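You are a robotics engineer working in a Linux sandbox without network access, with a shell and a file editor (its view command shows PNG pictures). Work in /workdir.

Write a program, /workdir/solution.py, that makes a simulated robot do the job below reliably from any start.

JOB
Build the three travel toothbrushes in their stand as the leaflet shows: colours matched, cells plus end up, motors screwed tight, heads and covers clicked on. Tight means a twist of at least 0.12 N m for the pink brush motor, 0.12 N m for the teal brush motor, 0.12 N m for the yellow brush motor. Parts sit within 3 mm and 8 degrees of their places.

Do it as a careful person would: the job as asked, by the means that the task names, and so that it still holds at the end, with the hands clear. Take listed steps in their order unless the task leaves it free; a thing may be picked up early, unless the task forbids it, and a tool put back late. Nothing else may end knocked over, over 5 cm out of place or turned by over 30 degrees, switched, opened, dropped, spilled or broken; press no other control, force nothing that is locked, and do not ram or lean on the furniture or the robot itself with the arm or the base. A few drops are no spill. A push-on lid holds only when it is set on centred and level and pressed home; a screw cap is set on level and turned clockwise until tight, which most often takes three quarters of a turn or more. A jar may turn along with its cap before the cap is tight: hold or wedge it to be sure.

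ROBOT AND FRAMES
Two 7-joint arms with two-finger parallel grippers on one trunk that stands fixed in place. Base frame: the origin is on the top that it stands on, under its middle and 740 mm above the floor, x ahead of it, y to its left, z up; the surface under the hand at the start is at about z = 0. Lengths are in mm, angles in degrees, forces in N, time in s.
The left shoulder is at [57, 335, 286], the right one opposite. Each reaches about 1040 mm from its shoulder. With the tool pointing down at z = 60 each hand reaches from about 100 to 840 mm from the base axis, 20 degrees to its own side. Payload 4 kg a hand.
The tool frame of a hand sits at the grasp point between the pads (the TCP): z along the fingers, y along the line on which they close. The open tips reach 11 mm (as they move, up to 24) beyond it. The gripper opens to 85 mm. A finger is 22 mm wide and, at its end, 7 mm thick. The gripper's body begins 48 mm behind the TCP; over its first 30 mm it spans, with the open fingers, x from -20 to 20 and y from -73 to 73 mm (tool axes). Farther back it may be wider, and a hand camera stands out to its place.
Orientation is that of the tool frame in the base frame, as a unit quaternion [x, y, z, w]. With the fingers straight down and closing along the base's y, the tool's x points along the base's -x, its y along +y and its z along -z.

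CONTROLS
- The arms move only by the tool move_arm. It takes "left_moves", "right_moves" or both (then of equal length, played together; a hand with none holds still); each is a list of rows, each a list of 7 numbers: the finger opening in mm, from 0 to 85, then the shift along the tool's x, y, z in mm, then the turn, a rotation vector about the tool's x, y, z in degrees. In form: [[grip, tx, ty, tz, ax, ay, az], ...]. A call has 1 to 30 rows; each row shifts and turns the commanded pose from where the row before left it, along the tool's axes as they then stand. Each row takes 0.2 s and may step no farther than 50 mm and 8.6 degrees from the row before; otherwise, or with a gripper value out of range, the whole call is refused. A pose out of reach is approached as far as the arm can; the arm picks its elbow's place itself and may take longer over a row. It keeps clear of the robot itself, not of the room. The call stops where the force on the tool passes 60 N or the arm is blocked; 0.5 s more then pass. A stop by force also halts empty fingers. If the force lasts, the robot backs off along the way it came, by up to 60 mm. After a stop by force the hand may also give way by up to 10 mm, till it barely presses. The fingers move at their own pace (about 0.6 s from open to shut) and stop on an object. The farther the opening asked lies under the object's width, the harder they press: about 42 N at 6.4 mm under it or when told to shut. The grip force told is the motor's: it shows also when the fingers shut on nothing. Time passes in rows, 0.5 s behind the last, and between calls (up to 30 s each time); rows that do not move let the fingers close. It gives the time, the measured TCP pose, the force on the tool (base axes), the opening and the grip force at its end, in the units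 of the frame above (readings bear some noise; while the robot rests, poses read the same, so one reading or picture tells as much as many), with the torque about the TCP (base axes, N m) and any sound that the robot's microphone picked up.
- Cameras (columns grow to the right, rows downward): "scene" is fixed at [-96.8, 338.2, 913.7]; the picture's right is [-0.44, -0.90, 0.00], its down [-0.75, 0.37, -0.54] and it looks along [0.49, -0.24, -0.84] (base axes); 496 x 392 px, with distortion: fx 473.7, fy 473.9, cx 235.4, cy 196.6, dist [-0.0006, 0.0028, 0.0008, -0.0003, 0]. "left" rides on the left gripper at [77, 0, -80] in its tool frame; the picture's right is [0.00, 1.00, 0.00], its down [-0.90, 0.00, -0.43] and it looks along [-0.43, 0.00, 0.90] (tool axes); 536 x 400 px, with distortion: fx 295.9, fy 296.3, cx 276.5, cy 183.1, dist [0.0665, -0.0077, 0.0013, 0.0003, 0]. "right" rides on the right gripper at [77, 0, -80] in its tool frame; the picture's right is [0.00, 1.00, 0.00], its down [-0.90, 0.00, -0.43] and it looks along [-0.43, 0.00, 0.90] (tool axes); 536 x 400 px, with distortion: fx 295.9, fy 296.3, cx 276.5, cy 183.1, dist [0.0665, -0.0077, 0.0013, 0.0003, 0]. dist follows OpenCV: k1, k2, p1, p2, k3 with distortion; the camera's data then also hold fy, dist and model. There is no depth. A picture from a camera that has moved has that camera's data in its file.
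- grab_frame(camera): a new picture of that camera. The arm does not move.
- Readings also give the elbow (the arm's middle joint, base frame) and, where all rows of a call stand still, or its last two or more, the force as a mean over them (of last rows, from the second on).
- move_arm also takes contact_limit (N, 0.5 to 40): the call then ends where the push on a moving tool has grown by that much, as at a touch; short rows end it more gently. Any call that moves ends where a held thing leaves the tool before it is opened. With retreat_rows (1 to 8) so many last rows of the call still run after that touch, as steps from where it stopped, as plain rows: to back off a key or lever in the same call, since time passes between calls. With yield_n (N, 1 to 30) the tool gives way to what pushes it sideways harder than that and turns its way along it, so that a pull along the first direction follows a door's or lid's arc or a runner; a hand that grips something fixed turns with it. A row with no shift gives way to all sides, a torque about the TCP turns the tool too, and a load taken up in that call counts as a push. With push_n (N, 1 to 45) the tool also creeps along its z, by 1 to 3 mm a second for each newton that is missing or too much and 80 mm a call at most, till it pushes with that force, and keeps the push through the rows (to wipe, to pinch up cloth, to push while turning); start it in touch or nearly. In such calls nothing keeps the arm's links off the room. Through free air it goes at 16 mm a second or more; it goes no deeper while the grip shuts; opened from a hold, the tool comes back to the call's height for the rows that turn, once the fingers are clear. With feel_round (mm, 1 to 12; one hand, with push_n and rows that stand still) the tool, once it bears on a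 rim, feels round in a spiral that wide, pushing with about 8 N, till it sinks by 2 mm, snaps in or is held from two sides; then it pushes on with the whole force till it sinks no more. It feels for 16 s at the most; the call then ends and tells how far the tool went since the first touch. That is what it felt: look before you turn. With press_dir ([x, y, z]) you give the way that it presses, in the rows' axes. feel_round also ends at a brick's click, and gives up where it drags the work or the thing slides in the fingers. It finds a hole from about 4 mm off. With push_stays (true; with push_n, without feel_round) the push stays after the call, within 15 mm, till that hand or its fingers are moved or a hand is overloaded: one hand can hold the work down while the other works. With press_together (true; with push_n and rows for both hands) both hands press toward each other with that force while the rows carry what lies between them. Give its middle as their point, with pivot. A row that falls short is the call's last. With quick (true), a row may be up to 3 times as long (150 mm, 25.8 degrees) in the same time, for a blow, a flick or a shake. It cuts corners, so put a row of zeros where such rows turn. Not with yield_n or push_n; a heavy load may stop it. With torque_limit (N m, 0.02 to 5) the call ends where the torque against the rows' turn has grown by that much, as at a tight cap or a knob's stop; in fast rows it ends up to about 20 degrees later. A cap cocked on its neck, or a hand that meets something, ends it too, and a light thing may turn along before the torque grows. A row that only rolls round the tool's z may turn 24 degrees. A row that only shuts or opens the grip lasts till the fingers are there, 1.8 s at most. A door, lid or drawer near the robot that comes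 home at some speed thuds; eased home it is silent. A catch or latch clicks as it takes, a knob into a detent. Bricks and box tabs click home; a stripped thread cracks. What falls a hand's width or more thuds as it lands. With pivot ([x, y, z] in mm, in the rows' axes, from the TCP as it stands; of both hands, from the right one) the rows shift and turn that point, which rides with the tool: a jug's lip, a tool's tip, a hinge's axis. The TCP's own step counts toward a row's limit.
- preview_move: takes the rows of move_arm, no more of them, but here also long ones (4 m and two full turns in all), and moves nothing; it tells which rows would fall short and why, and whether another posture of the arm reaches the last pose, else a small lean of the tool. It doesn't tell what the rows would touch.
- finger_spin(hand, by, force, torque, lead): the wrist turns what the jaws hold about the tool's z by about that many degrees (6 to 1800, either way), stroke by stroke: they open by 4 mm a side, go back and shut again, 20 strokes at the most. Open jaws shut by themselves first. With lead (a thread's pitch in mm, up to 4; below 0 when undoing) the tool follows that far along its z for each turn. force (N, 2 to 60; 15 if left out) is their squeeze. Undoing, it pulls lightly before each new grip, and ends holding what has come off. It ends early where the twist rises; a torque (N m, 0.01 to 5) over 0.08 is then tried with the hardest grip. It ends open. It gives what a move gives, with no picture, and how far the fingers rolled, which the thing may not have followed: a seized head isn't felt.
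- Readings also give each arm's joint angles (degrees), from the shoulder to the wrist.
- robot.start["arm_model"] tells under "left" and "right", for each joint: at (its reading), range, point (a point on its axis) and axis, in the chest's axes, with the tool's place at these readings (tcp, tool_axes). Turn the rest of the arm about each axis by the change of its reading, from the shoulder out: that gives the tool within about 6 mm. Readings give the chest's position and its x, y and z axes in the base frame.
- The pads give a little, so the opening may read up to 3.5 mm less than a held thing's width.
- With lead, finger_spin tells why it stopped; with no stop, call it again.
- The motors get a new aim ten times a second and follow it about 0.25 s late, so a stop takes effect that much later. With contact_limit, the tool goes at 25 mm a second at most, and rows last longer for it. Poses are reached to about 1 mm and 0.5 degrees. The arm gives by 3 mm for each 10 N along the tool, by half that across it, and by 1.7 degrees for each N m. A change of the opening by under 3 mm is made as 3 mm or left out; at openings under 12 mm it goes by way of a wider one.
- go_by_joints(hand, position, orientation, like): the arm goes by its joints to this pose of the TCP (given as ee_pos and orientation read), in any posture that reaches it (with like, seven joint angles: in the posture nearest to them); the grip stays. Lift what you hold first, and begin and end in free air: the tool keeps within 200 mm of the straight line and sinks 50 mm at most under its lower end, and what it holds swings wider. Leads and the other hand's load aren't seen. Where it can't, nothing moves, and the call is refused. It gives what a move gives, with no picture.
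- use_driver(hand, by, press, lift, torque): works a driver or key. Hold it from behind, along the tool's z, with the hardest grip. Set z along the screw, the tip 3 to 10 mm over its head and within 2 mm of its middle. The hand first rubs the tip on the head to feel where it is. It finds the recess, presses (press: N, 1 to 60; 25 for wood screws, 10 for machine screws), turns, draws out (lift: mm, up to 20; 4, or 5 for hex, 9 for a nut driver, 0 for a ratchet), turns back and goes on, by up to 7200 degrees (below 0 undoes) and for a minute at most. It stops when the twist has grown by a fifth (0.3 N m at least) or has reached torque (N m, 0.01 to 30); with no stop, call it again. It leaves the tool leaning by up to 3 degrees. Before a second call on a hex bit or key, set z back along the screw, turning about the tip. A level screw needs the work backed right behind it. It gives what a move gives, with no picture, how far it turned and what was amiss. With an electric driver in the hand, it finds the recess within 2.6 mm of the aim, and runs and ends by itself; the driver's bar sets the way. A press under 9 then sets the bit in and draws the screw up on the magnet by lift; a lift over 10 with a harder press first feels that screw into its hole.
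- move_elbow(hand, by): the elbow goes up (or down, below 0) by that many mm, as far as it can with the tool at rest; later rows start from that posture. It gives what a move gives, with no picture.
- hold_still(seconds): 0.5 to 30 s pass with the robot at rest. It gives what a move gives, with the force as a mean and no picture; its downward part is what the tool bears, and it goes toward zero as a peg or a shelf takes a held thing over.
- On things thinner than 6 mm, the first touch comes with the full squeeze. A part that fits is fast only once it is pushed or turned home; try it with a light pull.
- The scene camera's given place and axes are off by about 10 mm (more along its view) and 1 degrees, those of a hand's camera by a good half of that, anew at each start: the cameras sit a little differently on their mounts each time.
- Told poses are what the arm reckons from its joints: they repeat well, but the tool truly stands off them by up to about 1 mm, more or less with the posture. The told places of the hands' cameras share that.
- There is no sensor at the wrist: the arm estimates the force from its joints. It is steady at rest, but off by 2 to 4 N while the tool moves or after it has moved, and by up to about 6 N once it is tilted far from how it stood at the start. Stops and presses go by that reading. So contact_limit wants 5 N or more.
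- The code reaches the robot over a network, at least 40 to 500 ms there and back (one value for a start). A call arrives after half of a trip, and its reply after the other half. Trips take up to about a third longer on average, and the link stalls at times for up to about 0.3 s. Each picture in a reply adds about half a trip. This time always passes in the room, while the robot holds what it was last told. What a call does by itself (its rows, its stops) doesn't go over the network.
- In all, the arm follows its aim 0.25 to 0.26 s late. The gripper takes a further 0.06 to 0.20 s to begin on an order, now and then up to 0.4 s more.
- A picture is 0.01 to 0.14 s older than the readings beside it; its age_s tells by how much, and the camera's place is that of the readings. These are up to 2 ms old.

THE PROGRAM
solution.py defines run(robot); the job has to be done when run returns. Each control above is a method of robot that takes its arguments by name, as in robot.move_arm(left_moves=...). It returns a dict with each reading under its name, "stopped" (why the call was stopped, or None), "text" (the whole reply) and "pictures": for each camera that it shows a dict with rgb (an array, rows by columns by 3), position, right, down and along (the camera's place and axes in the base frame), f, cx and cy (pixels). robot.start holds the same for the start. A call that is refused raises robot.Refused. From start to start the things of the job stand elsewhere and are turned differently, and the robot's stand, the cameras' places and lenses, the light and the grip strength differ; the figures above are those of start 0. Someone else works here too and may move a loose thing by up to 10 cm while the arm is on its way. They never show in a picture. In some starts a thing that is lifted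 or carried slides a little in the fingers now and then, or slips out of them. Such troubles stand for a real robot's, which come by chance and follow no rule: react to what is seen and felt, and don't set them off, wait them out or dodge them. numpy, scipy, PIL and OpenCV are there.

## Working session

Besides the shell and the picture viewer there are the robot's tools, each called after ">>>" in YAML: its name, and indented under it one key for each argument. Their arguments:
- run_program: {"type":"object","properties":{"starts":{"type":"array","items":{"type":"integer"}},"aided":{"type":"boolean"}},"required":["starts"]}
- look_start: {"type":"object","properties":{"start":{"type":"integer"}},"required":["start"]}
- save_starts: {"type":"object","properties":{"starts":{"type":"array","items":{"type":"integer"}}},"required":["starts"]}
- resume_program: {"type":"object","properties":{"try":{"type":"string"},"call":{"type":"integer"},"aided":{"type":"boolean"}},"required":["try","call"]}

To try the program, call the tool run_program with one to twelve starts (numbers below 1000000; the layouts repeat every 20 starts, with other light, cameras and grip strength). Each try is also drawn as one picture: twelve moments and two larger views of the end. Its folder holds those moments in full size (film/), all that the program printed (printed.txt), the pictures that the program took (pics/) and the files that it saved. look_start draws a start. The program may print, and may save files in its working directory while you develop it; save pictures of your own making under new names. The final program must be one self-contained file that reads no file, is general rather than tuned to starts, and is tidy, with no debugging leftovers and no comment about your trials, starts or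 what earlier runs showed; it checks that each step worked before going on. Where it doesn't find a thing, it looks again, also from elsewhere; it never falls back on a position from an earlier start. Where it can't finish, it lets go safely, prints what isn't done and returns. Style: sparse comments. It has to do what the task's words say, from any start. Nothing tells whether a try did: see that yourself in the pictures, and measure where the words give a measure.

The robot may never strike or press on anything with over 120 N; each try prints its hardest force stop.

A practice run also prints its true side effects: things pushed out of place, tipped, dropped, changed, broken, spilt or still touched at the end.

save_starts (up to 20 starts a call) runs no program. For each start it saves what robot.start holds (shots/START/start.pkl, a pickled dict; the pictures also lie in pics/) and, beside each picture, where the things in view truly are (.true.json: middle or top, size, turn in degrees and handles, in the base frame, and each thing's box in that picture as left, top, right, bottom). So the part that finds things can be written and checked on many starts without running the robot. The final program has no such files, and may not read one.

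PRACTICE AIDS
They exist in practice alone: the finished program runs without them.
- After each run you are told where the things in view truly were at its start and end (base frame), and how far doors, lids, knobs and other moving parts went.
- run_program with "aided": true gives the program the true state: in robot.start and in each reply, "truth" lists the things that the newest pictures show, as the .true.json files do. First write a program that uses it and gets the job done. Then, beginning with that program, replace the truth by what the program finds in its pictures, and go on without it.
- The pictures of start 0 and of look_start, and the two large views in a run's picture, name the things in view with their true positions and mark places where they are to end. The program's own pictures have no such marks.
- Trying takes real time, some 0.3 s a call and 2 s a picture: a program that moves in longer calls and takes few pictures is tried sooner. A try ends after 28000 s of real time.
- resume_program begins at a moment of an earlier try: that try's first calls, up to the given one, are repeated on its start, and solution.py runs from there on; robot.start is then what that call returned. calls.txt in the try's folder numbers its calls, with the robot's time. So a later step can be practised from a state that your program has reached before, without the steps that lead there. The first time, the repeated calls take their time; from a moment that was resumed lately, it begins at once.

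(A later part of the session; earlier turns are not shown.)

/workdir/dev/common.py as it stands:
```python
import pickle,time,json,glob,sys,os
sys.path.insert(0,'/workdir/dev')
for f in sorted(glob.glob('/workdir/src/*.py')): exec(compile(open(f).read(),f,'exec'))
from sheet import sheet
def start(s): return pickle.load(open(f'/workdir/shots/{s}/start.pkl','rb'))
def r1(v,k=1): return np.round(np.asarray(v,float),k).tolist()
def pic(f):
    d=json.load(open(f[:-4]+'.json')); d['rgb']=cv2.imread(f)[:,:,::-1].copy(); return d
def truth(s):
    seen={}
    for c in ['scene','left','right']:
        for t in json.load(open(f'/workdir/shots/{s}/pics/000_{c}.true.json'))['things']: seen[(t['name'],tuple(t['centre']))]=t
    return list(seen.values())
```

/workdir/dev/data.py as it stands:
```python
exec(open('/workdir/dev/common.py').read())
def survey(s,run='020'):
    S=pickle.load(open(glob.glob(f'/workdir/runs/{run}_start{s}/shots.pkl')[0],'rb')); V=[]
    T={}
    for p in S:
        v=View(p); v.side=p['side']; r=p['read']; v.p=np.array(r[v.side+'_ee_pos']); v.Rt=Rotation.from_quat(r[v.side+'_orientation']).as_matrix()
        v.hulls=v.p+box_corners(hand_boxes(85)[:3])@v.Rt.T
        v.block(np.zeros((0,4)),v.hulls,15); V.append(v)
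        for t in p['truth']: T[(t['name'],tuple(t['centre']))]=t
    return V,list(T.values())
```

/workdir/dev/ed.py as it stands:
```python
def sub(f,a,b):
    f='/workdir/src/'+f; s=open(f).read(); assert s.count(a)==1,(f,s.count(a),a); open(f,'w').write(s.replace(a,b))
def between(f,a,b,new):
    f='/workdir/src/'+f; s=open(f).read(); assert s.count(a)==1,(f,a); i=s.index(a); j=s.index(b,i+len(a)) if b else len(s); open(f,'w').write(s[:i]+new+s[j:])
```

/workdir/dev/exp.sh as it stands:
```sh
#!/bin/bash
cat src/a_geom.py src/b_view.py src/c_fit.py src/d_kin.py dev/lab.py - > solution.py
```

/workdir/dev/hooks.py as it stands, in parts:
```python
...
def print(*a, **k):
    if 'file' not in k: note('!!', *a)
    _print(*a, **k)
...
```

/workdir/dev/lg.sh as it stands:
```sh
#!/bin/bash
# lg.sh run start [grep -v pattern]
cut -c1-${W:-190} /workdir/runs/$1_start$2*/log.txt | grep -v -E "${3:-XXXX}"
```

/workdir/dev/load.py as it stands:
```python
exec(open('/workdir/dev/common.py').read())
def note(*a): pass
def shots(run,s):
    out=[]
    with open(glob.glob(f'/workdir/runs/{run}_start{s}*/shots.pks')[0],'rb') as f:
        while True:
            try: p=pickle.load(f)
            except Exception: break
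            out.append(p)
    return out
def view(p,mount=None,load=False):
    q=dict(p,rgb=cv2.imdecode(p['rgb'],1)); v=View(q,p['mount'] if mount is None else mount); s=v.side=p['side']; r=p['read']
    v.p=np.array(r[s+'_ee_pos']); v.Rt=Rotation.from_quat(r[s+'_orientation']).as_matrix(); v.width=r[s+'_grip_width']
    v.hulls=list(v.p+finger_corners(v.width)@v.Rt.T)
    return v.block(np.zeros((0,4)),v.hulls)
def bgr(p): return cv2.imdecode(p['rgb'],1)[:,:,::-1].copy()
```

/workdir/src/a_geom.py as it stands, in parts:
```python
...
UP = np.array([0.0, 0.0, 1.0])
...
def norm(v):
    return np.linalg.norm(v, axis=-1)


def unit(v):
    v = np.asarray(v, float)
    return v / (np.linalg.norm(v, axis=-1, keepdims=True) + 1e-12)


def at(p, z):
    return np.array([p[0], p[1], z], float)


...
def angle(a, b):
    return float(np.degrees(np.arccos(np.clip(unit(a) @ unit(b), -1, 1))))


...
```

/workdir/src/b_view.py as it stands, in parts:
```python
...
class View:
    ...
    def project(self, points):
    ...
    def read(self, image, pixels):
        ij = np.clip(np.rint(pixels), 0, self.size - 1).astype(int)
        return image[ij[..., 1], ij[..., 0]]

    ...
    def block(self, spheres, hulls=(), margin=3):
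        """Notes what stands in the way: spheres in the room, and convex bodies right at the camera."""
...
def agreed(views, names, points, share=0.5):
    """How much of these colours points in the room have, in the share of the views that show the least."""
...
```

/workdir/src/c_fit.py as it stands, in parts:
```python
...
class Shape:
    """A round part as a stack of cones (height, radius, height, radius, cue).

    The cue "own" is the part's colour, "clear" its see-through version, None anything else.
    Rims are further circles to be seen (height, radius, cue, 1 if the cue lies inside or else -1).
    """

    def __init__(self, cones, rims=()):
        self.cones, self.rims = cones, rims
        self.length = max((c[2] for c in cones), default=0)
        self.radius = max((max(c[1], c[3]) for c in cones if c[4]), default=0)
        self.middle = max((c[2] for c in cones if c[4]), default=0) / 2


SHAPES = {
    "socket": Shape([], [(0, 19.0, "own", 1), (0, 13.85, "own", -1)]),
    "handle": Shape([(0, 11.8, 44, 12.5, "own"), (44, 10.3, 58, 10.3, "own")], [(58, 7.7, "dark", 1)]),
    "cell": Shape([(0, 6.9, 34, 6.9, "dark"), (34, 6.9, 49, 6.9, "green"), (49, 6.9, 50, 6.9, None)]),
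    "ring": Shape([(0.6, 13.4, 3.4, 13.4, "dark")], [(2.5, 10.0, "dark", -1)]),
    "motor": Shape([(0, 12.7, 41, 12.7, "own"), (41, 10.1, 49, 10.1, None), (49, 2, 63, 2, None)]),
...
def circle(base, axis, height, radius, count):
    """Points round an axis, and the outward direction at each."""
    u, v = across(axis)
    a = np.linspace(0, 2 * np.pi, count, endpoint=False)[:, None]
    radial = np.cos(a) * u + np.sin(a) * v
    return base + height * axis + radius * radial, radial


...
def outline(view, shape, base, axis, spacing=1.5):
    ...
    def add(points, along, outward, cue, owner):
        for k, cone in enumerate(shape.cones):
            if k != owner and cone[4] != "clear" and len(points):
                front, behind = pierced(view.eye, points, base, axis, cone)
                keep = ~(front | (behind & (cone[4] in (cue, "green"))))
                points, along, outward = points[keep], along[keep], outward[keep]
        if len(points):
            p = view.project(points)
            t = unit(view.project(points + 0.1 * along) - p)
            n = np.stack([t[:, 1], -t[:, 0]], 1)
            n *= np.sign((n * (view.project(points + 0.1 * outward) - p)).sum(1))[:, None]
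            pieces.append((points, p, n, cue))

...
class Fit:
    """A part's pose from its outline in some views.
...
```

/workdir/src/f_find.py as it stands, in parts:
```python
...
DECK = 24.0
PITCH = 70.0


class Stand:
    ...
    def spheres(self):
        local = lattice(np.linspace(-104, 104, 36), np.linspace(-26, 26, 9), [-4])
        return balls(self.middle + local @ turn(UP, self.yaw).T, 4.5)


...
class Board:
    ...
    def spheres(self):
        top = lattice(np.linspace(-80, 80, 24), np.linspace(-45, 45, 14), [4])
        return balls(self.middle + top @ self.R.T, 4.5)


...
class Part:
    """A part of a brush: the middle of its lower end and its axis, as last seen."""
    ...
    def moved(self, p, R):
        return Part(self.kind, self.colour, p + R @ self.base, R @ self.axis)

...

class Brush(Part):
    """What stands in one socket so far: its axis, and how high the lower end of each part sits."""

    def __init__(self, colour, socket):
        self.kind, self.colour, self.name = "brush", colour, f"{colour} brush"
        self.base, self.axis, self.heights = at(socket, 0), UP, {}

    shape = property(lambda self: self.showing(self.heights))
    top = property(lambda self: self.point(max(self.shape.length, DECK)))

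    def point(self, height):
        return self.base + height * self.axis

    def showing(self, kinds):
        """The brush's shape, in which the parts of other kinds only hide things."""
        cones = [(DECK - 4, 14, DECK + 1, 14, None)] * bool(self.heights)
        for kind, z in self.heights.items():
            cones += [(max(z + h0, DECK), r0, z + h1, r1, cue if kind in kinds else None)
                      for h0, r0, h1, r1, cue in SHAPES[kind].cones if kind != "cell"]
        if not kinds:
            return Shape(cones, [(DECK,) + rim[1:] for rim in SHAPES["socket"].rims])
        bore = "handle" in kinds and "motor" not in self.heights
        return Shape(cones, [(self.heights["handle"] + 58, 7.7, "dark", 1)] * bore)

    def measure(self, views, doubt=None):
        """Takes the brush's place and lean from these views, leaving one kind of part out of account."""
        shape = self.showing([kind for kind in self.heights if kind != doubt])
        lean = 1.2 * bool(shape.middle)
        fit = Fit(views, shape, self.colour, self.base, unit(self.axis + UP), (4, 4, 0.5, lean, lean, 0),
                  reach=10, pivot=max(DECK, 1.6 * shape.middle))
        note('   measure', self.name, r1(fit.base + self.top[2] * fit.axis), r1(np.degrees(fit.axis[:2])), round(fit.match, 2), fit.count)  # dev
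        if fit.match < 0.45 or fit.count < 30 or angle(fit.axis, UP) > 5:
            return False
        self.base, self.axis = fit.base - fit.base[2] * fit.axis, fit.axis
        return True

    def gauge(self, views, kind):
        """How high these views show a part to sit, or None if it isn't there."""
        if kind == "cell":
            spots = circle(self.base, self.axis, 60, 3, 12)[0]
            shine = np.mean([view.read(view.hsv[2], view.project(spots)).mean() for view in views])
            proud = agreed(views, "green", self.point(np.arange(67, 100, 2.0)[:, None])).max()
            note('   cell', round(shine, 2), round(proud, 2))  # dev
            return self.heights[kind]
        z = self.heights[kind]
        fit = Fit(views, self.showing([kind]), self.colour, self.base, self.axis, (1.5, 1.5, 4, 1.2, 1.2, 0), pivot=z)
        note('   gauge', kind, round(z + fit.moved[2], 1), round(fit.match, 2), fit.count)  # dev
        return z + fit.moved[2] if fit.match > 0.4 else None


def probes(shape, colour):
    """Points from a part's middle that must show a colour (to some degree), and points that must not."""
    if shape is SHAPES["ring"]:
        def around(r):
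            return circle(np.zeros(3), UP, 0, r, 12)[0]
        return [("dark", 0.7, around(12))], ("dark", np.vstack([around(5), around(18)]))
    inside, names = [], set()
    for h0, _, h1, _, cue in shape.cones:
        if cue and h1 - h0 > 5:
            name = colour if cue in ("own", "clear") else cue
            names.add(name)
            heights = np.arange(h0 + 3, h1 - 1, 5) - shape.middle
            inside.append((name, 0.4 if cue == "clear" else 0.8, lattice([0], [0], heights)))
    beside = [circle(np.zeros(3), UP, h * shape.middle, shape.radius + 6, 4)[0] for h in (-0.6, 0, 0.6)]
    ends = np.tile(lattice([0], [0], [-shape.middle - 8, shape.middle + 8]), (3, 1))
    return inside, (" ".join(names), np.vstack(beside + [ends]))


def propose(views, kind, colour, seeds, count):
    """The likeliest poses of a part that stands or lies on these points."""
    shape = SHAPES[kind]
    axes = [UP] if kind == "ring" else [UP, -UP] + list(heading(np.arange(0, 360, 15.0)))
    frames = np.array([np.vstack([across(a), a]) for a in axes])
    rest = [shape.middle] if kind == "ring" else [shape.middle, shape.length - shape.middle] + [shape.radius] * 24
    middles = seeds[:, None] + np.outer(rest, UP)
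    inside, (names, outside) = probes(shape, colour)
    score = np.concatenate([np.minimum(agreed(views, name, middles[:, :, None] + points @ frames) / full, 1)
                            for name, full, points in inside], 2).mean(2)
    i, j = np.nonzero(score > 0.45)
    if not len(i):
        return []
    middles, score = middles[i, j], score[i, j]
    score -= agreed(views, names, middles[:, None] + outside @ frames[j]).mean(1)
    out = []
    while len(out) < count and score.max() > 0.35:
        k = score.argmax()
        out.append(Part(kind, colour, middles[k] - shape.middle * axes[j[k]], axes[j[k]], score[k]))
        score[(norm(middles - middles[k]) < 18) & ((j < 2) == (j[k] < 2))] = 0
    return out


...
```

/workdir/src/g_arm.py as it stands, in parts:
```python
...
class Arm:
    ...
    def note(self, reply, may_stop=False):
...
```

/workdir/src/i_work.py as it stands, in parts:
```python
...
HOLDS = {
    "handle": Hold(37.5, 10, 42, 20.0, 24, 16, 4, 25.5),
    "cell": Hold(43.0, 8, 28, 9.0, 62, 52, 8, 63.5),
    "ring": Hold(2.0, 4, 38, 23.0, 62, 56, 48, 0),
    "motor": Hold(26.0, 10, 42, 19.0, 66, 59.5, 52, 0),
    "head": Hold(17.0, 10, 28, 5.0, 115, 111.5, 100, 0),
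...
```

```bash
cd /workdir && cat > dev/t_gauge.py <<'EOF'
exec(open('/workdir/dev/load.py').read())
def pairs(run,s):
    P=shots(run,s); out=[]; i=0
    while i<len(P)-1:
        a,b=P[i],P[i+1]
        if a['stack'][:2]==['inspect','locate'] and b['stack'][:2]==['inspect','locate'] and a['stack']==b['stack']: out.append((a,b)); i+=2
        else: i+=1
    return out
def mk(p,colour):
    v=view(p); sp=[np.zeros((0,4))]
    for c,base,axis,h in p['brushes']:
        b=Brush(c,base); b.base,b.axis,b.heights=base,axis,dict(h)
        if c==colour: me=b
        else: sp.append(b.spheres())
    for k in p['loose']: sp.append(Part(*k).spheres())
    if p['load']:
        held=Part(*p['load']).moved(v.p,v.Rt)
        v.hulls += [np.vstack([circle(held.base, held.axis, h, max(r0, r1) + 1, 12)[0] for h in (h0, h1)]) for h0, r0, h1, r1, _ in held.shape.cones]
    return v.block(np.vstack(sp),v.hulls),me
if __name__=='__main__':
    P=shots('023',0); print(P[30]['stack'],P[40]['stack'],P[50]['stack'])
    for s in (0,2,4):
        for a,b in pairs('023',s): 
            if a['step'][0]=='cover': print(s,a['n'],a['step'],a['stack'],bool(a['load']))
EOF
python3 dev/t_gauge.py; for s in 0 2 4; do echo == $s; W=200 dev/lg.sh 023 $s 'rest|felt|push|TRUE' | awk '/== cover/{f=1} f' | head -70; done
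```

```text
['inspect', 'locate', 'insert', 'fit_on'] ['inspect', 'locate', 'insert', 'fit_on'] ['pick', 'fetch', 'fit_on', 'build']
0 990 ('cover', 'teal') ['inspect', 'locate', 'insert', 'fit_on'] True
0 1007 ('cover', 'teal') ['inspect', 'locate', 'examine', 'fit_on'] False
0 1025 ('cover', 'teal') ['inspect', 'locate', 'examine', 'fit_on'] False
0 1079 ('cover', 'yellow') ['inspect', 'locate', 'insert', 'fit_on'] True
0 1100 ('cover', 'yellow') ['inspect', 'locate', 'examine', 'fit_on'] False
0 1116 ('cover', 'yellow') ['inspect', 'locate', 'examine', 'fit_on'] False
0 1159 ('cover', 'pink') ['inspect', 'locate', 'examine', 'fit_on'] False
0 1174 ('cover', 'pink') ['inspect', 'locate', 'examine', 'fit_on'] False
0 1186 ('cover', 'pink') ['inspect', 'locate', 'examine', 'fit_on'] False
0 1197 ('cover', 'pink') ['inspect', 'locate', 'examine', 'fit_on'] False
2 982 ('cover', 'teal') ['inspect', 'locate', 'examine', 'fit_on'] False
2 988 ('cover', 'teal') ['inspect', 'locate', 'examine', 'fit_on'] False
2 993 ('cover', 'teal') ['inspect', 'locate', 'examine', 'fit_on'] False
2 1000 ('cover', 'teal') ['inspect', 'locate', 'examine', 'fit_on'] False
2 1006 ('cover', 'teal') ['inspect', 'locate', 'examine', 'fit_on'] False
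2 1012 ('cover', 'teal') ['inspect', 'locate', 'examine', 'fit_on'] False
2 1019 ('cover', 'teal') ['inspect', 'locate', 'examine', 'fit_on'] False
2 1025 ('cover', 'teal') ['inspect', 'locate', 'examine', 'fit_on'] False
2 1031 ('cover', 'teal') ['inspect', 'locate', 'examine', 'fit_on'] False
2 1038 ('cover', 'teal') ['inspect', 'locate', 'examine', 'fit_on'] False
2 1044 ('cover', 'teal') ['inspect', 'locate', 'examine', 'fit_on'] False
2 1050 ('cover', 'teal') ['inspect', 'locate', 'examine', 'fit_on'] False
2 1057 ('cover', 'teal') ['inspect', 'locate', 'examine', 'fit_on'] False
2 1062 ('cover', 'teal') ['inspect', 'locate', 'examine', 'fit_on'] False
2 1067 ('cover', 'teal') ['inspect', 'locate', 'examine', 'fit_on'] False
4 990 ('cover', 'teal') ['inspect', 'locate', 'insert', 'fit_on'] True
4 1011 ('cover', 'teal') ['inspect', 'locate', 'examine', 'fit_on'] False
4 1017 ('cover', 'teal') ['inspect', 'locate', 'examine', 'fit_on'] False
4 1031 ('cover', 'teal') ['inspect', 'locate', 'examine', 'fit_on'] False
4 1036 ('cover', 'teal') ['inspect', 'locate', 'examine', 'fit_on'] False
4 1042 ('cover', 'teal') ['inspect', 'locate', 'examine', 'fit_on'] False
4 1049 ('cover', 'teal') ['inspect', 'locate', 'examine', 'fit_on'] False
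4 1055 ('cover', 'teal') ['inspect', 'locate', 'examine', 'fit_on'] False
4 1060 ('cover', 'teal') ['inspect', 'locate', 'examine', 'fit_on'] False
4 1067 ('cover', 'teal') ['inspect', 'locate', 'examine', 'fit_on'] False
4 1072 ('cover', 'teal') ['inspect', 'locate', 'examine', 'fit_on'] False
4 1078 ('cover', 'teal') ['inspect', 'locate', 'examine', 'fit_on'] False
4 1085 ('cover', 'teal') ['inspect', 'locate', 'examine', 'fit_on'] False
4 1091 ('cover', 'teal') ['inspect', 'locate', 'examine', 'fit_on'] False
4 1097 ('cover', 'teal') ['inspect', 'locate', 'examine', 'fit_on'] False
4 1104 ('cover', 'teal') ['inspect', 'locate', 'examine', 'fit_on'] False
4 1110 ('cover', 'teal') ['inspect', 'locate', 'examine', 'fit_on'] False
4 1116 ('cover', 'teal') ['inspect', 'locate', 'examine', 'fit_on'] False
4 1122 ('cover', 'teal') ['inspect', 'locate', 'examine', 'fit_on'] False
4 1128 ('cover', 'teal') ['inspect', 'locate', 'examine', 'fit_on'] False
4 1134 ('cover', 'teal') ['inspect', 'locate', 'examine', 'fit_on'] False
== 0
[1799|109|970] == cover teal brush
[1799|109|970]   plan teal cover right 3.1 True
[1812|109|977]    refind teal cover [406.2, -56.1, 12.6] [0.99, -0.13, -0.02] 0.8 0.71
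[1822|110|982]    at grasp [0.0, 0.2, -0.6] 0.47 0.73 lean 61.0
[1824|110|983]    width 25.6 20.2
[1846|111|993]    measure teal brush [439.1, 72.4, 168.1] [0.1, 0.2] 0.77 261
[1855|111|997]    load [0.1, -0.3, -0.6, 0.0, -0.7, -0.1, 0.1] bias [-0.4, 0.1, 1.1, -0.0, -1.8, 0.1, -0.0] 0.87 94 width 25.6
[1867|111|1001]    insert cover (0, 0) height 93.2 [-1.2, -0.9, -0.5]
[1884|112|1010]    measure teal brush [439.4, 72.1, 176.4] [0.3, -0.1] 0.73 207
[1884|112|1010]    gauge cover 91.3 0.63 230
[1902|112|1020] call move_arm ['heard: snap']
[1916|112|1028]    measure teal brush [439.3, 73.0, 176.5] [0.1, 0.1] 0.66 206
[1916|112|1028]    gauge cover 90.6 0.65 230
[1916|112|1028] checkpoint 1028
[1916|112|1028] == cover yellow brush
[1916|112|1028]   plan yellow cover left 20.9 False
[1951|113|1041]    refind yellow cover [55.7, -151.2, 12.8] [-0.99, 0.14, -0.02] 0.74 0.76
[1962|113|1048]    at grasp [-0.1, -0.1, -0.3] 0.92 0.83 lean 91.2
[1964|113|1049]    width 25.2 19.7
[1968|116|1052]    set down 3.6 [439.4, 240.4, 27.3]
[1987|116|1059]   plan yellow cover left 3.0 True
[2003|117|1066]    refind yellow cover [440.6, 242.0, 12.5] [0.86, -0.5, -0.02] 0.85 0.74
[2015|117|1072]    at grasp [0.4, 0.1, -0.3] 0.77 0.74 lean 46.3
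[2017|117|1073]    width 25.2 16.4
[2034|118|1083]    measure yellow brush [509.8, 69.5, 168.4] [0.0, -0.1] 0.77 309
[2040|118|1087]    load [0.8, -0.3, -1.1, 0.2, -3.6, -0.2, 0.1] bias [-1.3, 0.2, 1.2, -0.1, 2.0, 0.1, -0.1] 0.87 94 width 25.2
[2055|118|1094]    insert cover (0, 0) height 92.6 [-0.1, -0.3, 4.6]
[2069|119|1103]    measure yellow brush [510.7, 69.4, 176.4] [0.5, -0.0] 0.65 207
[2069|119|1103]    gauge cover 91.6 0.6 230
[2084|119|1111] call move_arm ['heard: snap']
[2098|120|1119]    measure yellow brush [510.6, 68.8, 176.1] [0.5, -0.2] 0.69 207
[2098|120|1119]    gauge cover 90.3 0.63 231
[2098|120|1119] checkpoint 1119
[2098|120|1119] == cover pink brush
[2098|120|1119]   plan pink cover left 20.4 False
[2110|120|1126]    refind pink cover [320.7, -31.1, 12.8] [0.21, 0.98, -0.02] 0.9 0.79
[2117|120|1130]    at grasp [-0.2, 0.0, -0.1] 0.91 0.79 lean 90.9
[2119|120|1131]    width 25.2 20.2
[2124|123|1134]    set down 3.6 [439.9, 239.8, 27.6]
[2142|123|1141]   plan pink cover left 3.1 True
[2155|124|1148]    refind pink cover [441.6, 238.5, 12.3] [0.5, 0.86, -0.02] 0.93 0.77
[2165|124|1153]    at grasp [0.0, 0.0, 0.0] 0.0 0.0 lean 46.1
[2165|124|1153] !! pink brush, cover: the pink cover isn't between the fingers
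[2182|125|1162]    measure pink brush [368.4, 77.9, 176.3] [-0.7, -0.1] 0.6 209
[2182|125|1162]    gauge cover 85.4 0.37 230
[2182|125|1162]   plan pink cover left 3.2 True
[2195|125|1169]    refind pink cover [441.6, 238.5, 12.3] [-0.5, -0.86, 0.02] 0.0 0.0
[2195|126|1169] !! pink brush, cover: the pink cover isn't where it was
[2208|126|1177]    measure pink brush [368.8, 78.6, 176.3] [-0.4, 0.2] 0.56 209
[2208|126|1177]    gauge cover 85.8 0.41 230
[2229|127|1189]    measure pink brush [370.3, 79.3, 176.1] [0.3, 0.5] 0.51 210
[2229|127|1189]    gauge cover 85.4 0.4 228
[2248|127|1200]    measure pink brush [369.6, 78.7, 176.1] [0.1, 0.2] 0.52 210
[2248|127|1200]    gauge cover 84.8 0.41 227
[2248|127|1200] checkpoint 1200
[2252|127|1201] !! DONE
== 2
[1804|109|936] == cover teal brush
[1804|109|936]   plan teal cover left 20.9 False
[1824|109|943]    refind teal cover [215.5, 221.5, 12.0] [-0.86, 0.51, -0.02] 0.94 0.66
[1835|109|950]    at grasp [-0.2, 0.6, 0.2] 0.69 0.49 lean 121.0
[1837|109|951]    width 25.6 16.3
[1841|112|954]    set down 3.4 [443.7, 126.5, 28.4]
[1857|113|960]   plan teal cover left 3.1 True
[1868|113|966]    refind teal cover [441.8, 119.1, 12.4] [-0.51, -0.86, -0.02] 0.93 0.65
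[1880|114|972]    at grasp [0.1, 0.2, -0.2] 0.63 0.62 lean 46.3
[1882|114|973]    width 25.3 17.2
[1885|114|975] call move_arm ['stopped in row 4 (left hand): the held thing left the tool; the commanded pose is now the measured one']
[1885|114|975] !! teal brush, cover: the part slipped out of the fingers
[1903|114|985]    measure teal brush [467.0, -146.3, 176.2] [0.5, -4.7] 0.34 220
[1914|115|991]    measure teal brush [466.7, -149.0, 176.1] [0.3, -5.7] 0.28 220
[1923|115|996]    measure teal brush [469.2, -149.4, 175.8] [1.9, -5.7] 0.3 219
[1923|115|996] !! teal brush, cover: the teal brush isn't to be seen
[1935|116|1003]    measure teal brush [469.4, -149.0, 175.8] [2.2, -5.4] 0.31 217
[1945|116|1009]    measure teal brush [469.7, -147.9, 175.9] [2.3, -5.0] 0.29 217
[1955|117|1015]    measure teal brush [467.6, -148.0, 176.2] [0.7, -5.3] 0.3 220
[1955|117|1015] !! teal brush, cover: the teal brush isn't to be seen
[1966|118|1022]    measure teal brush [468.9, -147.9, 176.0] [1.7, -5.2] 0.26 219
[1976|118|1028]    measure teal brush [470.1, -146.6, 175.9] [2.4, -4.5] 0.29 217
[1987|119|1034]    measure teal brush [470.0, -148.3, 175.8] [2.3, -5.2] 0.3 217
[1987|119|1034] !! teal brush, cover: the teal brush isn't to be seen
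[1998|119|1041]    measure teal brush [468.6, -149.3, 175.8] [1.6, -5.7] 0.3 219
[2009|120|1047]    measure teal brush [469.3, -149.3, 175.7] [2.0, -5.7] 0.3 219
[2019|120|1053]    measure teal brush [469.8, -149.0, 175.8] [2.3, -5.5] 0.3 217
[2019|120|1053] !! teal brush, cover: the teal brush isn't to be seen
[2030|121|1060]    measure teal brush [469.9, -148.8, 175.8] [2.4, -5.4] 0.31 217
[2039|122|1065]    measure teal brush [467.3, -149.9, 175.9] [0.8, -6.0] 0.28 220
[2048|122|1070]    measure teal brush [468.7, -148.5, 175.9] [1.7, -5.4] 0.3 219
[2048|122|1070] !! teal brush, cover: the teal brush isn't to be seen
[2048|122|1070] !! Traceback (most recent call last):
  File "solution.py", line 1804, in dev_run
    job.build(kind, brush); job.checkpoint()
    ~~~~~~~~~^^^^^^^^^^^^^
  File "solution.py", line 1732, in build
    raise Trouble(f"the {kind} of the {brush.name} isn't in place")
<run_path>.Trouble: the cover of the teal brush isn't in place

== 4
[1746|105|969] == cover teal brush
[1746|105|969]   plan teal cover left 3.3 True
[1763|106|976]    refind teal cover [502.8, -74.1, 13.0] [0.1, 0.99, -0.02] 0.82 0.67
[1776|106|982]    at grasp [0.3, -0.3, -0.3] 0.56 0.65 lean 45.9
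[1778|106|983]    width 25.5 18.7
[1798|107|994]    measure teal brush [328.3, 93.2, 167.9] [-0.0, 0.1] 0.73 312
[1804|107|998]    load [0.2, 0.1, 0.0, 0.1, -0.9, -0.1, 0.0] bias [-0.7, -0.1, 1.7, -0.0, 2.1, 0.0, -0.1] 0.72 94 width 25.5
[1819|107|1005]    insert cover (0, 0) height 93.8 [0.5, -2.1, 5.7]
[1835|108|1014]    measure teal brush [320.4, 91.1, 176.0] [-5.9, -0.7] 0.33 228
[1845|109|1020]    measure teal brush [326.8, 92.5, 176.3] [-0.9, -0.4] 0.45 214
[1845|109|1020]    gauge cover 92.1 0.62 230
[1857|109|1026] call move_arm ['heard: snap']
[1870|109|1034]    measure teal brush [328.8, 103.2, 175.6] [0.7, 6.5] 0.29 228
[1879|110|1039]    measure teal brush [329.0, 103.8, 175.6] [0.7, 6.8] 0.28 229
[1888|111|1045]    measure teal brush [329.2, 102.3, 175.8] [1.1, 6.1] 0.29 228
[1888|111|1045] !! teal brush, cover: the teal brush isn't to be seen
[1900|111|1052]    measure teal brush [328.6, 101.4, 175.9] [0.8, 5.9] 0.3 228
[1909|112|1058]    measure teal brush [324.9, 103.9, 175.6] [-2.0, 6.8] 0.26 231
[1918|112|1063]    measure teal brush [327.9, 101.4, 175.8] [0.4, 5.9] 0.29 227
[1918|112|1063] !! teal brush, cover: the teal brush isn't to be seen
[1931|113|1070]    measure teal brush [329.0, 101.2, 175.8] [1.0, 5.8] 0.3 227
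[1940|113|1075]    measure teal brush [329.2, 103.2, 175.6] [0.8, 6.5] 0.28 229
[1950|114|1081]    measure teal brush [328.2, 104.1, 175.6] [-0.0, 6.9] 0.26 231
[1950|114|1081] !! teal brush, cover: the teal brush isn't to be seen
[1961|115|1088]    measure teal brush [329.1, 103.4, 175.6] [0.7, 6.6] 0.28 228
[1971|115|1094]    measure teal brush [330.2, 103.5, 175.6] [1.3, 6.5] 0.32 228
[1981|116|1100]    measure teal brush [329.0, 101.0, 176.0] [1.0, 5.7] 0.29 228
[1981|116|1100] !! teal brush, cover: the teal brush isn't to be seen
[1992|116|1107]    measure teal brush [329.1, 100.4, 175.9] [1.0, 5.6] 0.27 227
[2002|117|1113]    measure teal brush [330.4, 101.7, 175.7] [1.6, 5.9] 0.28 226
[2012|118|1119]    measure teal brush [330.7, 104.8, 175.7] [1.6, 6.9] 0.29 230
[2012|118|1119] !! teal brush, cover: the teal brush isn't to be seen
[2022|118|1125]    measure teal brush [328.8, 103.3, 175.6] [0.6, 6.6] 0.29 229
[2032|119|1131]    measure teal brush [328.3, 104.6, 175.5] [-0.1, 7.2] 0.29 229
[2042|119|1137]    measure teal brush [329.1, 100.8, 175.8] [1.0, 5.6] 0.27 228
[2042|119|1137] !! teal brush, cover: the teal brush isn't to be seen
[2042|119|1137] !! Traceback (most recent call last):
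  File "solution.py", line 1804, in dev_run
    job.build(kind, brush); job.checkpoint()
    ~~~~~~~~~^^^^^^^^^^^^^
  File "solution.py", line 1732, in build
    raise Trouble(f"the {kind} of the {brush.name} isn't in place")
<run_path>.Trouble: the cover of the teal brush isn't in place
```

```bash
cd /workdir && cat dev/sheet.py && cat > /tmp/v1.py <<'EOF'
__name__='x'
exec(open('/workdir/dev/t_gauge.py').read())
ims=[]
for s,n in ((0,1025),(0,1159),(2,982),(4,1031)):
    for a,b in pairs('023',s):
        if a['n']==n:
            for p in (a,b):
                v,me=mk(p,p['step'][1]); im=bgr(p)
                c=v.project(me.point(100)).astype(int); x0=int(np.clip(c[0]-110,0,536-220)); y0=int(np.clip(c[1]-110,0,400-220))
                ims.append(cv2.resize(im[y0:y0+220,x0:x0+220],None,fx=2,fy=2,interpolation=cv2.INTER_CUBIC))
cv2.imwrite('/workdir/view/a.png',np.vstack([np.hstack(ims[:4]),np.hstack(ims[4:])]))
EOF
python3 /tmp/v1.py
```

```text
import sys,cv2,glob,numpy as np
def sheet(ims,cols,out,scale=1.):
    ims=[cv2.resize(i,None,fx=scale,fy=scale,interpolation=cv2.INTER_CUBIC) if scale!=1 else i for i in ims]
    h=max(i.shape[0] for i in ims); w=max(i.shape[1] for i in ims)
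    ims=[cv2.copyMakeBorder(i,0,h-i.shape[0],0,w-i.shape[1],cv2.BORDER_CONSTANT) for i in ims]
    while len(ims)%cols: ims.append(np.zeros_like(ims[0]))
    cv2.imwrite(out,np.vstack([np.hstack(ims[i:i+cols]) for i in range(0,len(ims),cols)]))
if __name__=='__main__':
    run=sys.argv[1]; a,b=int(sys.argv[2]),int(sys.argv[3]); cols=int(sys.argv[4]); sc=float(sys.argv[5])
    crop=[int(v) for v in sys.argv[6:10]]
    fs=[f for f in sorted(glob.glob(f'runs/{run}*/pics/*.png')) if a<=int(f.split('/')[-1].split('_')[0])<=b]
    ims=[]
    for f in fs:
        i=cv2.imread(f)
        if crop and 'scene' not in f: i=i[crop[1]:crop[3],crop[0]:crop[2]]
        i=cv2.resize(i,None,fx=sc,fy=sc,interpolation=cv2.INTER_CUBIC if sc>=1 else cv2.INTER_AREA)
        cv2.putText(i,f.split('/')[-1][:-4],(3,15),0,.5,(0,0,255),1); ims.append(i)
    print(len(ims)); sheet(ims,cols,'view/a.png')
```

View /workdir/view/a.png

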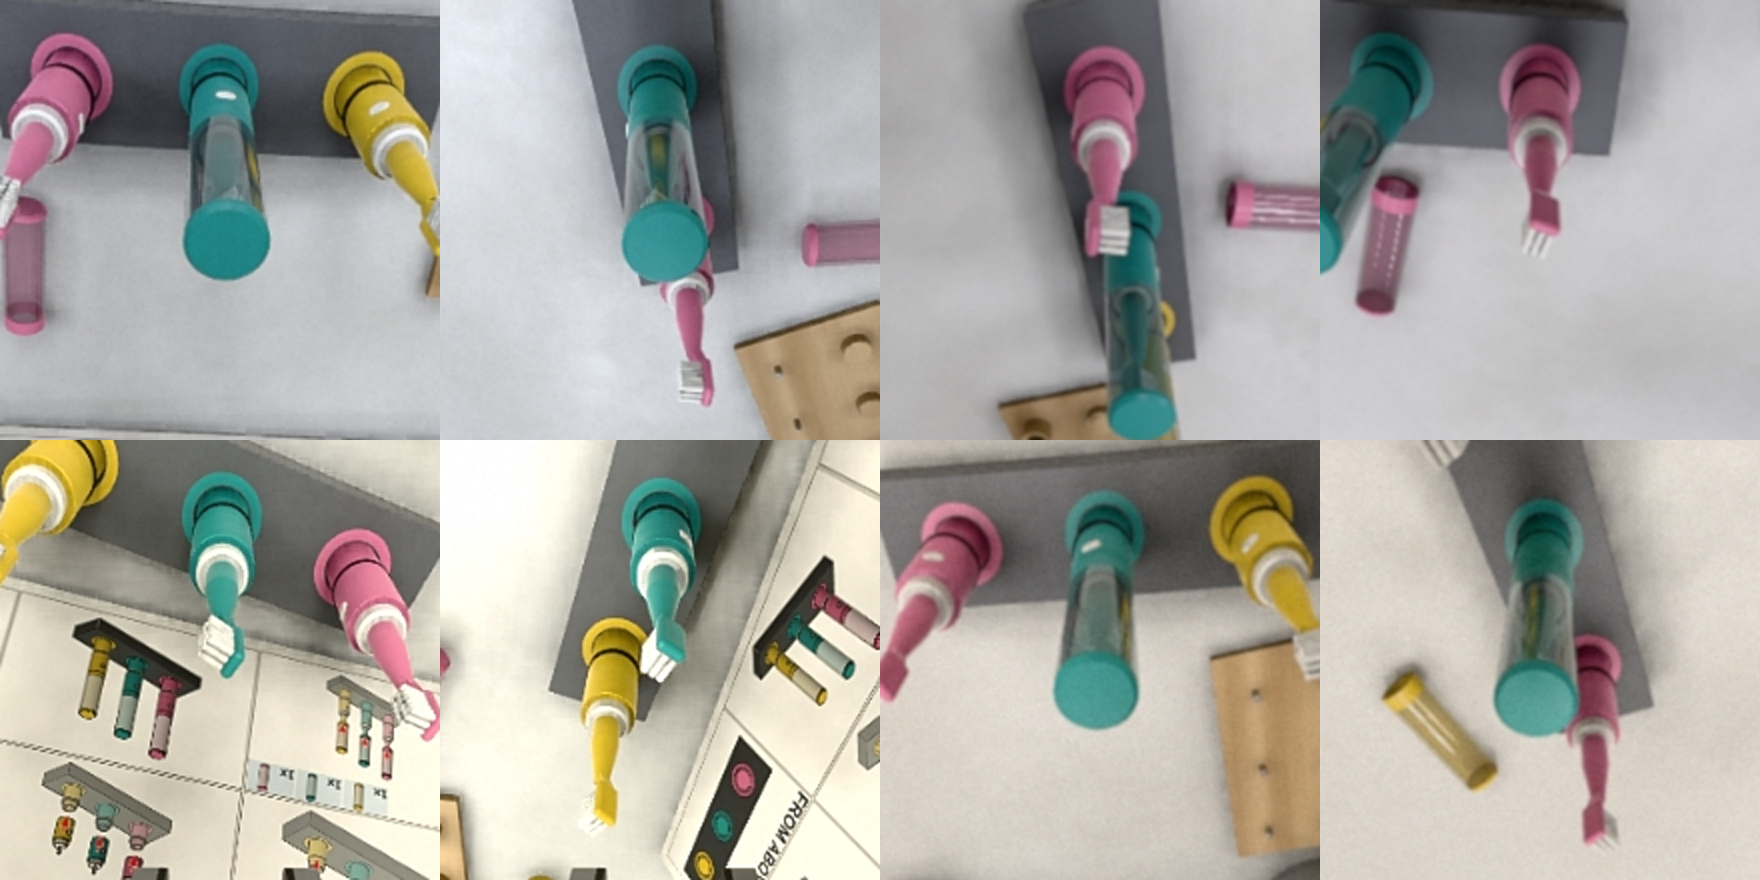

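```bash
cd /workdir && cat > /tmp/e1.py <<'EOF'
exec(open('/workdir/dev/ed.py').read())
sub('c_fit.py','''    Rims are further circles to be seen (height, radius, cue, 1 if the cue lies inside or else -1).
    """

    def __init__(self, cones, rims=()):
        self.cones, self.rims = cones, rims
        self.length = max((c[2] for c in cones), default=0)
        self.radius = max((max(c[1], c[3]) for c in cones if c[4]), default=0)
        self.middle = max((c[2] for c in cones if c[4]), default=0) / 2
''','''    Rims are further circles to be seen (height, radius, cue, 1 if the cue lies inside or else -1).
    Cones in others belong to the parts around it, which hide it or stand behind it.
    """

    def __init__(self, cones, rims=(), others=()):
        self.cones, self.rims, self.others = cones, rims, list(others)
        self.length = max((c[2] for c in cones), default=0)
        self.radius = max((max(c[1], c[3]) for c in cones if c[4]), default=0)
        self.middle = max((c[2] for c in cones if c[4]), default=0) / 2
''')
sub('c_fit.py','''        for k, cone in enumerate(shape.cones):
            if k != owner and''','''        for k, cone in enumerate(shape.cones + shape.others):
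            if k != owner and''')
between('f_find.py','class Brush(Part):','def probes','''class Brush(Part):
    """What stands in one socket so far: its axis, and how high the lower end of each part sits."""

    def __init__(self, colour, socket):
        self.kind, self.colour, self.name = "brush", colour, f"{colour} brush"
        self.base, self.axis, self.heights = at(socket, 0), UP, {}

    shape = property(lambda self: Shape(self.cones(self.heights)))
    top = property(lambda self: self.point(max(self.shape.length, DECK)))

    def point(self, height):
        return self.base + height * self.axis

    def cones(self, heights):
        return [(max(z + h0, DECK), r0, z + h1, r1, cue) for kind, z in heights.items() if kind != "cell"
                for h0, r0, h1, r1, cue in SHAPES[kind].cones]

    def measure(self, views, doubt=None):
        """Takes the brush's place and lean from these views; a part in doubt may or may not be on it."""
        maybe = self.cones({doubt: HOLDS[doubt].seat} if doubt else {})
        sure = {kind: z for kind, z in self.heights.items() if kind != doubt}
        shape = SHAPES["socket"]
        if sure or doubt:
            bore = [(sure["handle"] + 58, 7.7, "dark", 1)] if sure and "motor" not in sure else []
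            shape = Shape([COLLAR] + self.cones(sure), bore, [c[:4] + (None,) for c in maybe if c[4] != "clear"])
        lean = 1.2 * bool(sure)
        fit = Fit(views, shape, self.colour, self.base, unit(self.axis + UP), (4, 4, 0.5, lean, lean, 0),
                  reach=10, pivot=max(DECK, 1.6 * shape.middle))
        note('   measure', self.name, r1(fit.base + self.top[2] * fit.axis), r1(np.degrees(fit.axis[:2])), round(fit.match, 2), fit.count)  # dev
        self.fit = fit  # dev
        if fit.match < 0.45 or fit.count < 30 or angle(fit.axis, UP) > 5:
            return False
        self.base, self.axis = fit.base - fit.base[2] * fit.axis, fit.axis
        return True

    def gauge(self, views, kind):
        """How high these views show a part to sit, or None if it isn't there."""
        z = HOLDS[kind].seat
        if kind == "cell":
            spots = circle(self.base, self.axis, 58, 3, 12)[0]
            shine = [view.read(view.hsv[2], view.project(spots)).mean() for view in views]
            proud = agreed(views, "green", self.point(np.arange(67, 100, 2.0)[:, None])).max()
            self.fit = shine, proud  # dev
            return z
        rest = {other: height for other, height in self.heights.items() if other != kind}
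        shape = Shape(self.cones({kind: z}), others=[COLLAR] + self.cones(rest))
        fit = Fit(views, shape, self.colour, self.base, self.axis, (1.5, 1.5, 4, 1.2, 1.2, 0), pivot=z)
        note('   gauge', kind, round(z + fit.moved[2], 1), round(fit.match, 2), fit.count)  # dev
        self.fit = fit  # dev
        return z + fit.moved[2] if fit.match > 0.4 else None


''')
sub('f_find.py','PITCH = 70.0\n','PITCH = 70.0\nCOLLAR = (DECK - 0.1, 19.0, DECK, 19.0, "own")\n')
EOF
python3 /tmp/e1.py && cat >> dev/t_gauge.py <<'EOF'
EOF
cat > /tmp/t2.py <<'EOF'
__name__='x'
exec(open('/workdir/dev/t_gauge.py').read())
import collections
R=collections.defaultdict(list); M=collections.defaultdict(list); ims=[]
for s in (0,1,2,3,4,5,8):
    for a,b in pairs('023',s):
        kind,colour=a['step']; va,me=mk(a,colour); vb,_=mk(b,colour); views=[va,vb]
        T=(b['truth'] or [])+(a['truth'] or [])
        me.axis=UP; me.base=at(me.point(24),0); base0=me.base.copy()
        on=[t for t in T if kind in t['name'] and norm((t['centre']-me.base)[:2])<8 and t['foot_top_z'][0]<HOLDS[kind].seat+8 and t['foot_top_z'][0]>HOLDS[kind].seat-3]
        me.heights.pop(kind,None)
        ok=me.measure(views,doubt=kind if a['stack'][2]=='examine' else None); f=me.fit
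        M[kind,a['stack'][2]].append((s,a['n'],ok,round(f.match,2),f.count,round(angle(f.axis,UP),1),round(norm(me.point(24)[:2]-base0[:2]),1)))
        me.gauge(views,kind); f=me.fit
        pos=bool(on)
        if kind=='cell': R[kind,pos,a['stack'][2]].append((s,a['n'],r1(f[0],2),r1(f[1],2)))
        else: R[kind,pos,a['stack'][2]].append((s,a['n'],round(f.match,2),f.count,round(HOLDS[kind].seat+f.moved[2]-(on[0]['foot_top_z'][0] if on else HOLDS[kind].seat),1)))
for k,v in M.items():
    A=np.array([x[3:] for x in v]); print('M',k,len(v),'match min/med',A[:,0].min(),np.median(A[:,0]),'count',A[:,1].min(),'tilt max',A[:,2].max(),'shift max',A[:,3].max(),[x for x in v if not x[2]][:4])
for k,v in sorted(R.items()):
    if k[0]=='cell': print(k,[x[2:] for x in v][:24]); continue
    A=np.array([x[2:] for x in v]); print('G',k,len(v),'match',np.percentile(A[:,0],(0,10,50,90,100)).round(2),'count',A[:,1].min(),'dz',np.percentile(A[:,2],(0,10,50,90,100)).round(1))
EOF
time python3 /tmp/t2.py
```

```text
M ('handle', 'insert') 20 match min/med 0.16 0.18 count 274.0 tilt max 0.0 shift max 0.0 [(0, 107, False, 0.18, 274, 0.0, np.float64(0.0)), (0, 153, False, 0.18, 274, 0.0, np.float64(0.0)), (0, 199, False, 0.18, 274, 0.0, np.float64(0.0)), (1, 107, False, 0.18, 274, 0.0, np.float64(0.0))]
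M ('handle', 'examine') 20 match min/med 1.0 1.0 count 120.0 tilt max 0.0 shift max 0.5 []
M ('cell', 'insert') 18 match min/med 0.88 0.995 count 242.0 tilt max 1.5 shift max 0.4 []
M ('cell', 'examine') 18 match min/med 0.83 0.915 count 242.0 tilt max 1.5 shift max 1.0 []
M ('ring', 'insert') 18 match min/med 0.84 0.91 count 235.0 tilt max 1.9 shift max 1.0 []
M ('ring', 'examine') 21 match min/med 0.82 0.9 count 226.0 tilt max 1.8 shift max 0.7 []
M ('motor', 'insert') 17 match min/med 0.83 0.88 count 247.0 tilt max 2.1 shift max 4.6 []
M ('motor', 'examine') 47 match min/med 0.81 0.93 count 177.0 tilt max 2.9 shift max 3.4 []
M ('head', 'insert') 9 match min/med 0.85 0.9 count 286.0 tilt max 0.8 shift max 2.6 []
M ('head', 'examine') 14 match min/med 0.8 0.875 count 224.0 tilt max 1.0 shift max 1.1 []
M ('cover', 'insert') 3 match min/med 0.87 0.89 count 284.0 tilt max 0.5 shift max 1.7 []
M ('cover', 'examine') 43 match min/med 0.72 0.83 count 230.0 tilt max 1.0 shift max 1.7 []
('cell', False, 'insert') [([0.06, 0.14], 0.0), ([0.26, 0.18], 0.0), ([0.18, 0.24], 0.0), ([0.1, 0.18], 0.0), ([0.29, 0.22], 0.0), ([0.23, 0.27], 0.0), ([0.13, 0.09], 0.0), ([0.25, 0.26], 0.0), ([0.25, 0.24], 0.0), ([0.08, 0.13], 0.0), ([0.22, 0.19], 0.0), ([0.24, 0.22], 0.0), ([0.07, 0.12], 0.0), ([0.26, 0.2], 0.0), ([0.17, 0.23], 0.0), ([0.13, 0.1], 0.0), ([0.24, 0.24], 0.0), ([0.23, 0.25], 0.0)]
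('cell', True, 'examine') [([0.43, 0.95], 0.0), ([1.1, 0.47], 0.0), ([0.44, 0.69], 0.0), ([0.48, 1.02], 0.0), ([0.74, 0.48], 0.0), ([0.52, 0.68], 0.0), ([1.08, 0.56], 0.0), ([0.51, 1.0], 0.0), ([0.83, 0.7], 0.0), ([0.41, 0.67], 0.0), ([0.64, 0.44], 0.0), ([0.7, 0.46], 0.0), ([0.81, 1.07], 0.0), ([0.93, 0.88], 0.0), ([0.6, 0.99], 0.0), ([1.02, 0.56], 0.0), ([1.02, 0.56], 0.0), ([1.02, 0.95], 0.0)]
G ('cover', False, 'examine') 21 match [0.31 0.31 0.37 0.4  0.82] count 152.0 dz [-7.5 -7.3 -6.7 -5.8 -0.8]
G ('cover', False, 'insert') 3 match [0.21 0.22 0.26 0.28 0.28] count 151.0 dz [-6.9 -6.9 -6.8 -2.9 -1.9]
G ('cover', True, 'examine') 22 match [0.59 0.66 0.68 0.73 0.77] count 162.0 dz [-1.5 -1.4 -1.2 -0.9 -0.8]
G ('handle', False, 'examine') 1 match [0.07 0.07 0.07 0.07 0.07] count 55.0 dz [-2.9 -2.9 -2.9 -2.9 -2.9]
G ('handle', False, 'insert') 20 match [0.06 0.06 0.08 0.28 0.37] count 57.0 dz [-22.3 -20.8  -4.6   1.6   3.7]
G ('handle', True, 'examine') 19 match [0.97 0.98 1.   1.   1.  ] count 55.0 dz [-1.9 -1.8 -0.7 -0.4 -0.1]
G ('head', False, 'examine') 8 match [0. 0. 0. 1. 1.] count 16.0 dz [0.  0.  0.  1.6 1.7]
G ('head', False, 'insert') 9 match [0.   0.   0.   0.09 0.21] count 30.0 dz [-1.  -0.5  0.   0.1  0.3]
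G ('head', True, 'examine') 6 match [1. 1. 1. 1. 1.] count 10.0 dz [-0.7 -0.3  1.6  2.6  2.9]
G ('motor', False, 'examine') 19 match [0.09 0.1  1.   1.   1.  ] count 108.0 dz [-0.5 -0.4  1.8  5.   5.4]
G ('motor', False, 'insert') 17 match [0.1  0.11 0.14 0.22 0.25] count 123.0 dz [-6.1 -5.7 -0.5  0.   3.5]
G ('motor', True, 'examine') 28 match [0.83 0.92 0.99 1.   1.  ] count 108.0 dz [-1.4 -0.4  1.   2.1  2.3]
G ('ring', False, 'insert') 18 match [0.19 0.21 0.33 0.41 0.49] count 84.0 dz [-6.   0.3  1.5  3.2  4.1]
G ('ring', True, 'examine') 21 match [0.94 0.95 0.96 0.98 1.  ] count 84.0 dz [-1.3 -1.1 -0.3  0.3  0.5]
real	0m26.481s
user	0m26.461s
sys	0m0.340s
```

```bash
cd /workdir && cat > /tmp/e2.py <<'EOF'
exec(open('/workdir/dev/ed.py').read())
sub('f_find.py','''        shape = SHAPES["socket"]
        if sure or doubt:''','''        shape = Shape([], [(DECK,) + rim[1:] for rim in SHAPES["socket"].rims])
        if sure or doubt:''')
between('f_find.py','''        if kind == "cell":
            spots''','''        rest = {other''','''        if kind == "cell":
            levels = np.arange(67, 110, 2.0)
            green = levels[agreed(views, "green", self.point(levels[:, None])) > 0.6]
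            spots = circle(self.base, self.axis, 58, 3, 12)[0]
            shine = [view.read(view.hsv[2] * (1 - view.hsv[1]), view.project(spots)).mean() for view in views]
            note('   cell', r1(shine, 2), len(green))  # dev
            self.fit = shine, len(green)  # dev
            return green.max() - 48 if len(green) > 2 else z if np.mean(shine) > 0.27 else None
''')
sub('f_find.py','''for kind, z in heights.items() if kind != "cell"
                for h0, r0, h1, r1, cue in SHAPES[kind].cones]''','''for kind, z in heights.items()
                for h0, r0, h1, r1, cue in SHAPES[kind].cones if kind != "cell" or z + h1 > 63]''')
sub('f_find.py','''        return z + fit.moved[2] if fit.match > 0.4 else None''','''        return z + fit.moved[2] if fit.match > (0.7 if kind == "ring" else 0.5) and fit.moved[2] > -4.5 else None''')
between('f_find.py','''    middles = seeds[:, None] + np.outer(rest, UP)''','''    out = []
    while len(out) < count''','''    inside, (names, outside) = probes(shape, colour)
    likely = []
    for chunk in np.array_split(seeds, len(seeds) // 600 + 1):
        middles = chunk[:, None] + np.outer(rest, UP)
        score = np.concatenate([np.minimum(agreed(views, name, middles[:, :, None] + points @ frames) / full, 1)
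                                for name, full, points in inside], 2).mean(2)
        i, j = np.nonzero(score > 0.45)
        if len(i):
            spill = agreed(views, names, middles[i, j, None] + outside @ frames[j]).mean(1)
            likely.append((middles[i, j], j, score[i, j] - spill))
    if not likely:
        return []
    middles, j, score = map(np.concatenate, zip(*likely))
''')
EOF
python3 /tmp/e2.py && time python3 /tmp/t2.py | grep -E "cell|'handle', 'insert'"; cat dev/t_find.py
```

```text
M ('handle', 'insert') 20 match min/med 1.0 1.0 count 274.0 tilt max 0.0 shift max 0.3 []
M ('cell', 'insert') 18 match min/med 0.88 0.995 count 242.0 tilt max 1.5 shift max 0.4 []
M ('cell', 'examine') 18 match min/med 0.83 0.915 count 242.0 tilt max 1.5 shift max 1.0 []
('cell', False, 'insert') [([0.0, 0.0], 0.0), ([0.0, 0.0], 0.0), ([0.0, 0.01], 0.0), ([0.0, 0.0], 0.0), ([0.0, 0.0], 0.0), ([0.01, 0.02], 0.0), ([0.0, 0.0], 0.0), ([0.01, 0.02], 0.0), ([0.0, 0.0], 0.0), ([0.01, 0.0], 0.0), ([0.01, 0.0], 0.0), ([0.0, 0.01], 0.0), ([0.0, 0.0], 0.0), ([0.0, 0.0], 0.0), ([0.0, 0.01], 0.0), ([0.0, 0.0], 0.0), ([0.0, 0.0], 0.0), ([0.01, 0.01], 0.0)]
('cell', True, 'examine') [([0.42, 0.89], 0.0), ([1.04, 0.45], 0.0), ([0.4, 0.66], 0.0), ([0.46, 0.97], 0.0), ([0.72, 0.42], 0.0), ([0.48, 0.66], 0.0), ([1.0, 0.53], 0.0), ([0.47, 0.93], 0.0), ([0.8, 0.68], 0.0), ([0.39, 0.65], 0.0), ([0.62, 0.4], 0.0), ([0.68, 0.39], 0.0), ([0.75, 1.0], 0.0), ([0.9, 0.83], 0.0), ([0.58, 0.95], 0.0), ([0.99, 0.55], 0.0), ([0.99, 0.55], 0.0), ([0.99, 0.9], 0.0)]
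exec(open('dev/data.py').read())
WANT=[(k,c) for k in ('handle','motor','head','cover') for c in COLOURS]+[('cell',None),('ring',None)]*3
def compare(found,T,cands=()):
    for p in found:
        c=p.base+p.axis*p.shape.length/2
        ts=[t for t in T if p.kind in t['name'] and (not p.colour or p.colour in t['name'])]
        t=min(ts,key=lambda t:norm(c-t['centre'])) if ts else None
        s=''
        if t: s=f"err {r1(c-t['centre'])}"+(f" yaw {round((bearing(p.axis)-t['yaw']+180)%360-180)}" if t['tilt']>45 else f" tilt {round(angle(p.axis,UP))}")
        print(f"   {p.name:14}{r1(c,0)} {p.match:.2f} {p.like:.2f} {s}")
    print('   rest',[(p.name,r1(p.middle,0),round(p.match,2),round(p.like,2)) for p in sorted(cands,key=lambda p:-p.score) if p not in found][:6])
if __name__=='__main__':
 for s in (0,1,5):
    V,T=survey(s); t=time.time()
    sc,st=max((find_stand([v],(350,0),400) for v in V[2:4]+V[9:11]),key=lambda b:b[0])
    for side in ('left','right'):
        vs=[v for v in V if v.side==side]
        m,s2,e=calibrate(vs,st,np.zeros(6)); [v.remount(m) for v in vs]; print(s,side,r1(m,2),round(e,2))
    L=find_leaflet(V); big=np.vstack([slab(L,12.),mast()]+[rod((60,y,0),(60,y,330),48.) for y in (330,-330)])
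    [v.block(big,v.hulls,8) for v in V]
    C=find_clutter(V); [v.block(np.vstack([big,C]),v.hulls,8) for v in V]
    B=find_boards(V); print([(r1(b.middle),round(bearing(b.R[:,0]))) for b in B],len(C),round(time.time()-t,1))
    def floor(g):
        z=np.zeros(len(g))
        for b in B: z[b.under(g)]=8
        z[(abs((g-s2.middle)@turn(UP,s2.yaw))[:,:2]<(108,30)).all(1)]=24
        return z
    t=time.time(); found,cands=find_parts(V,WANT,floor,(400,0),600); print(len(found),round(time.time()-t,1))
    compare(found,T+truth(s),cands)
real	0m26.353s
user	0m26.440s
sys	0m0.287s
```

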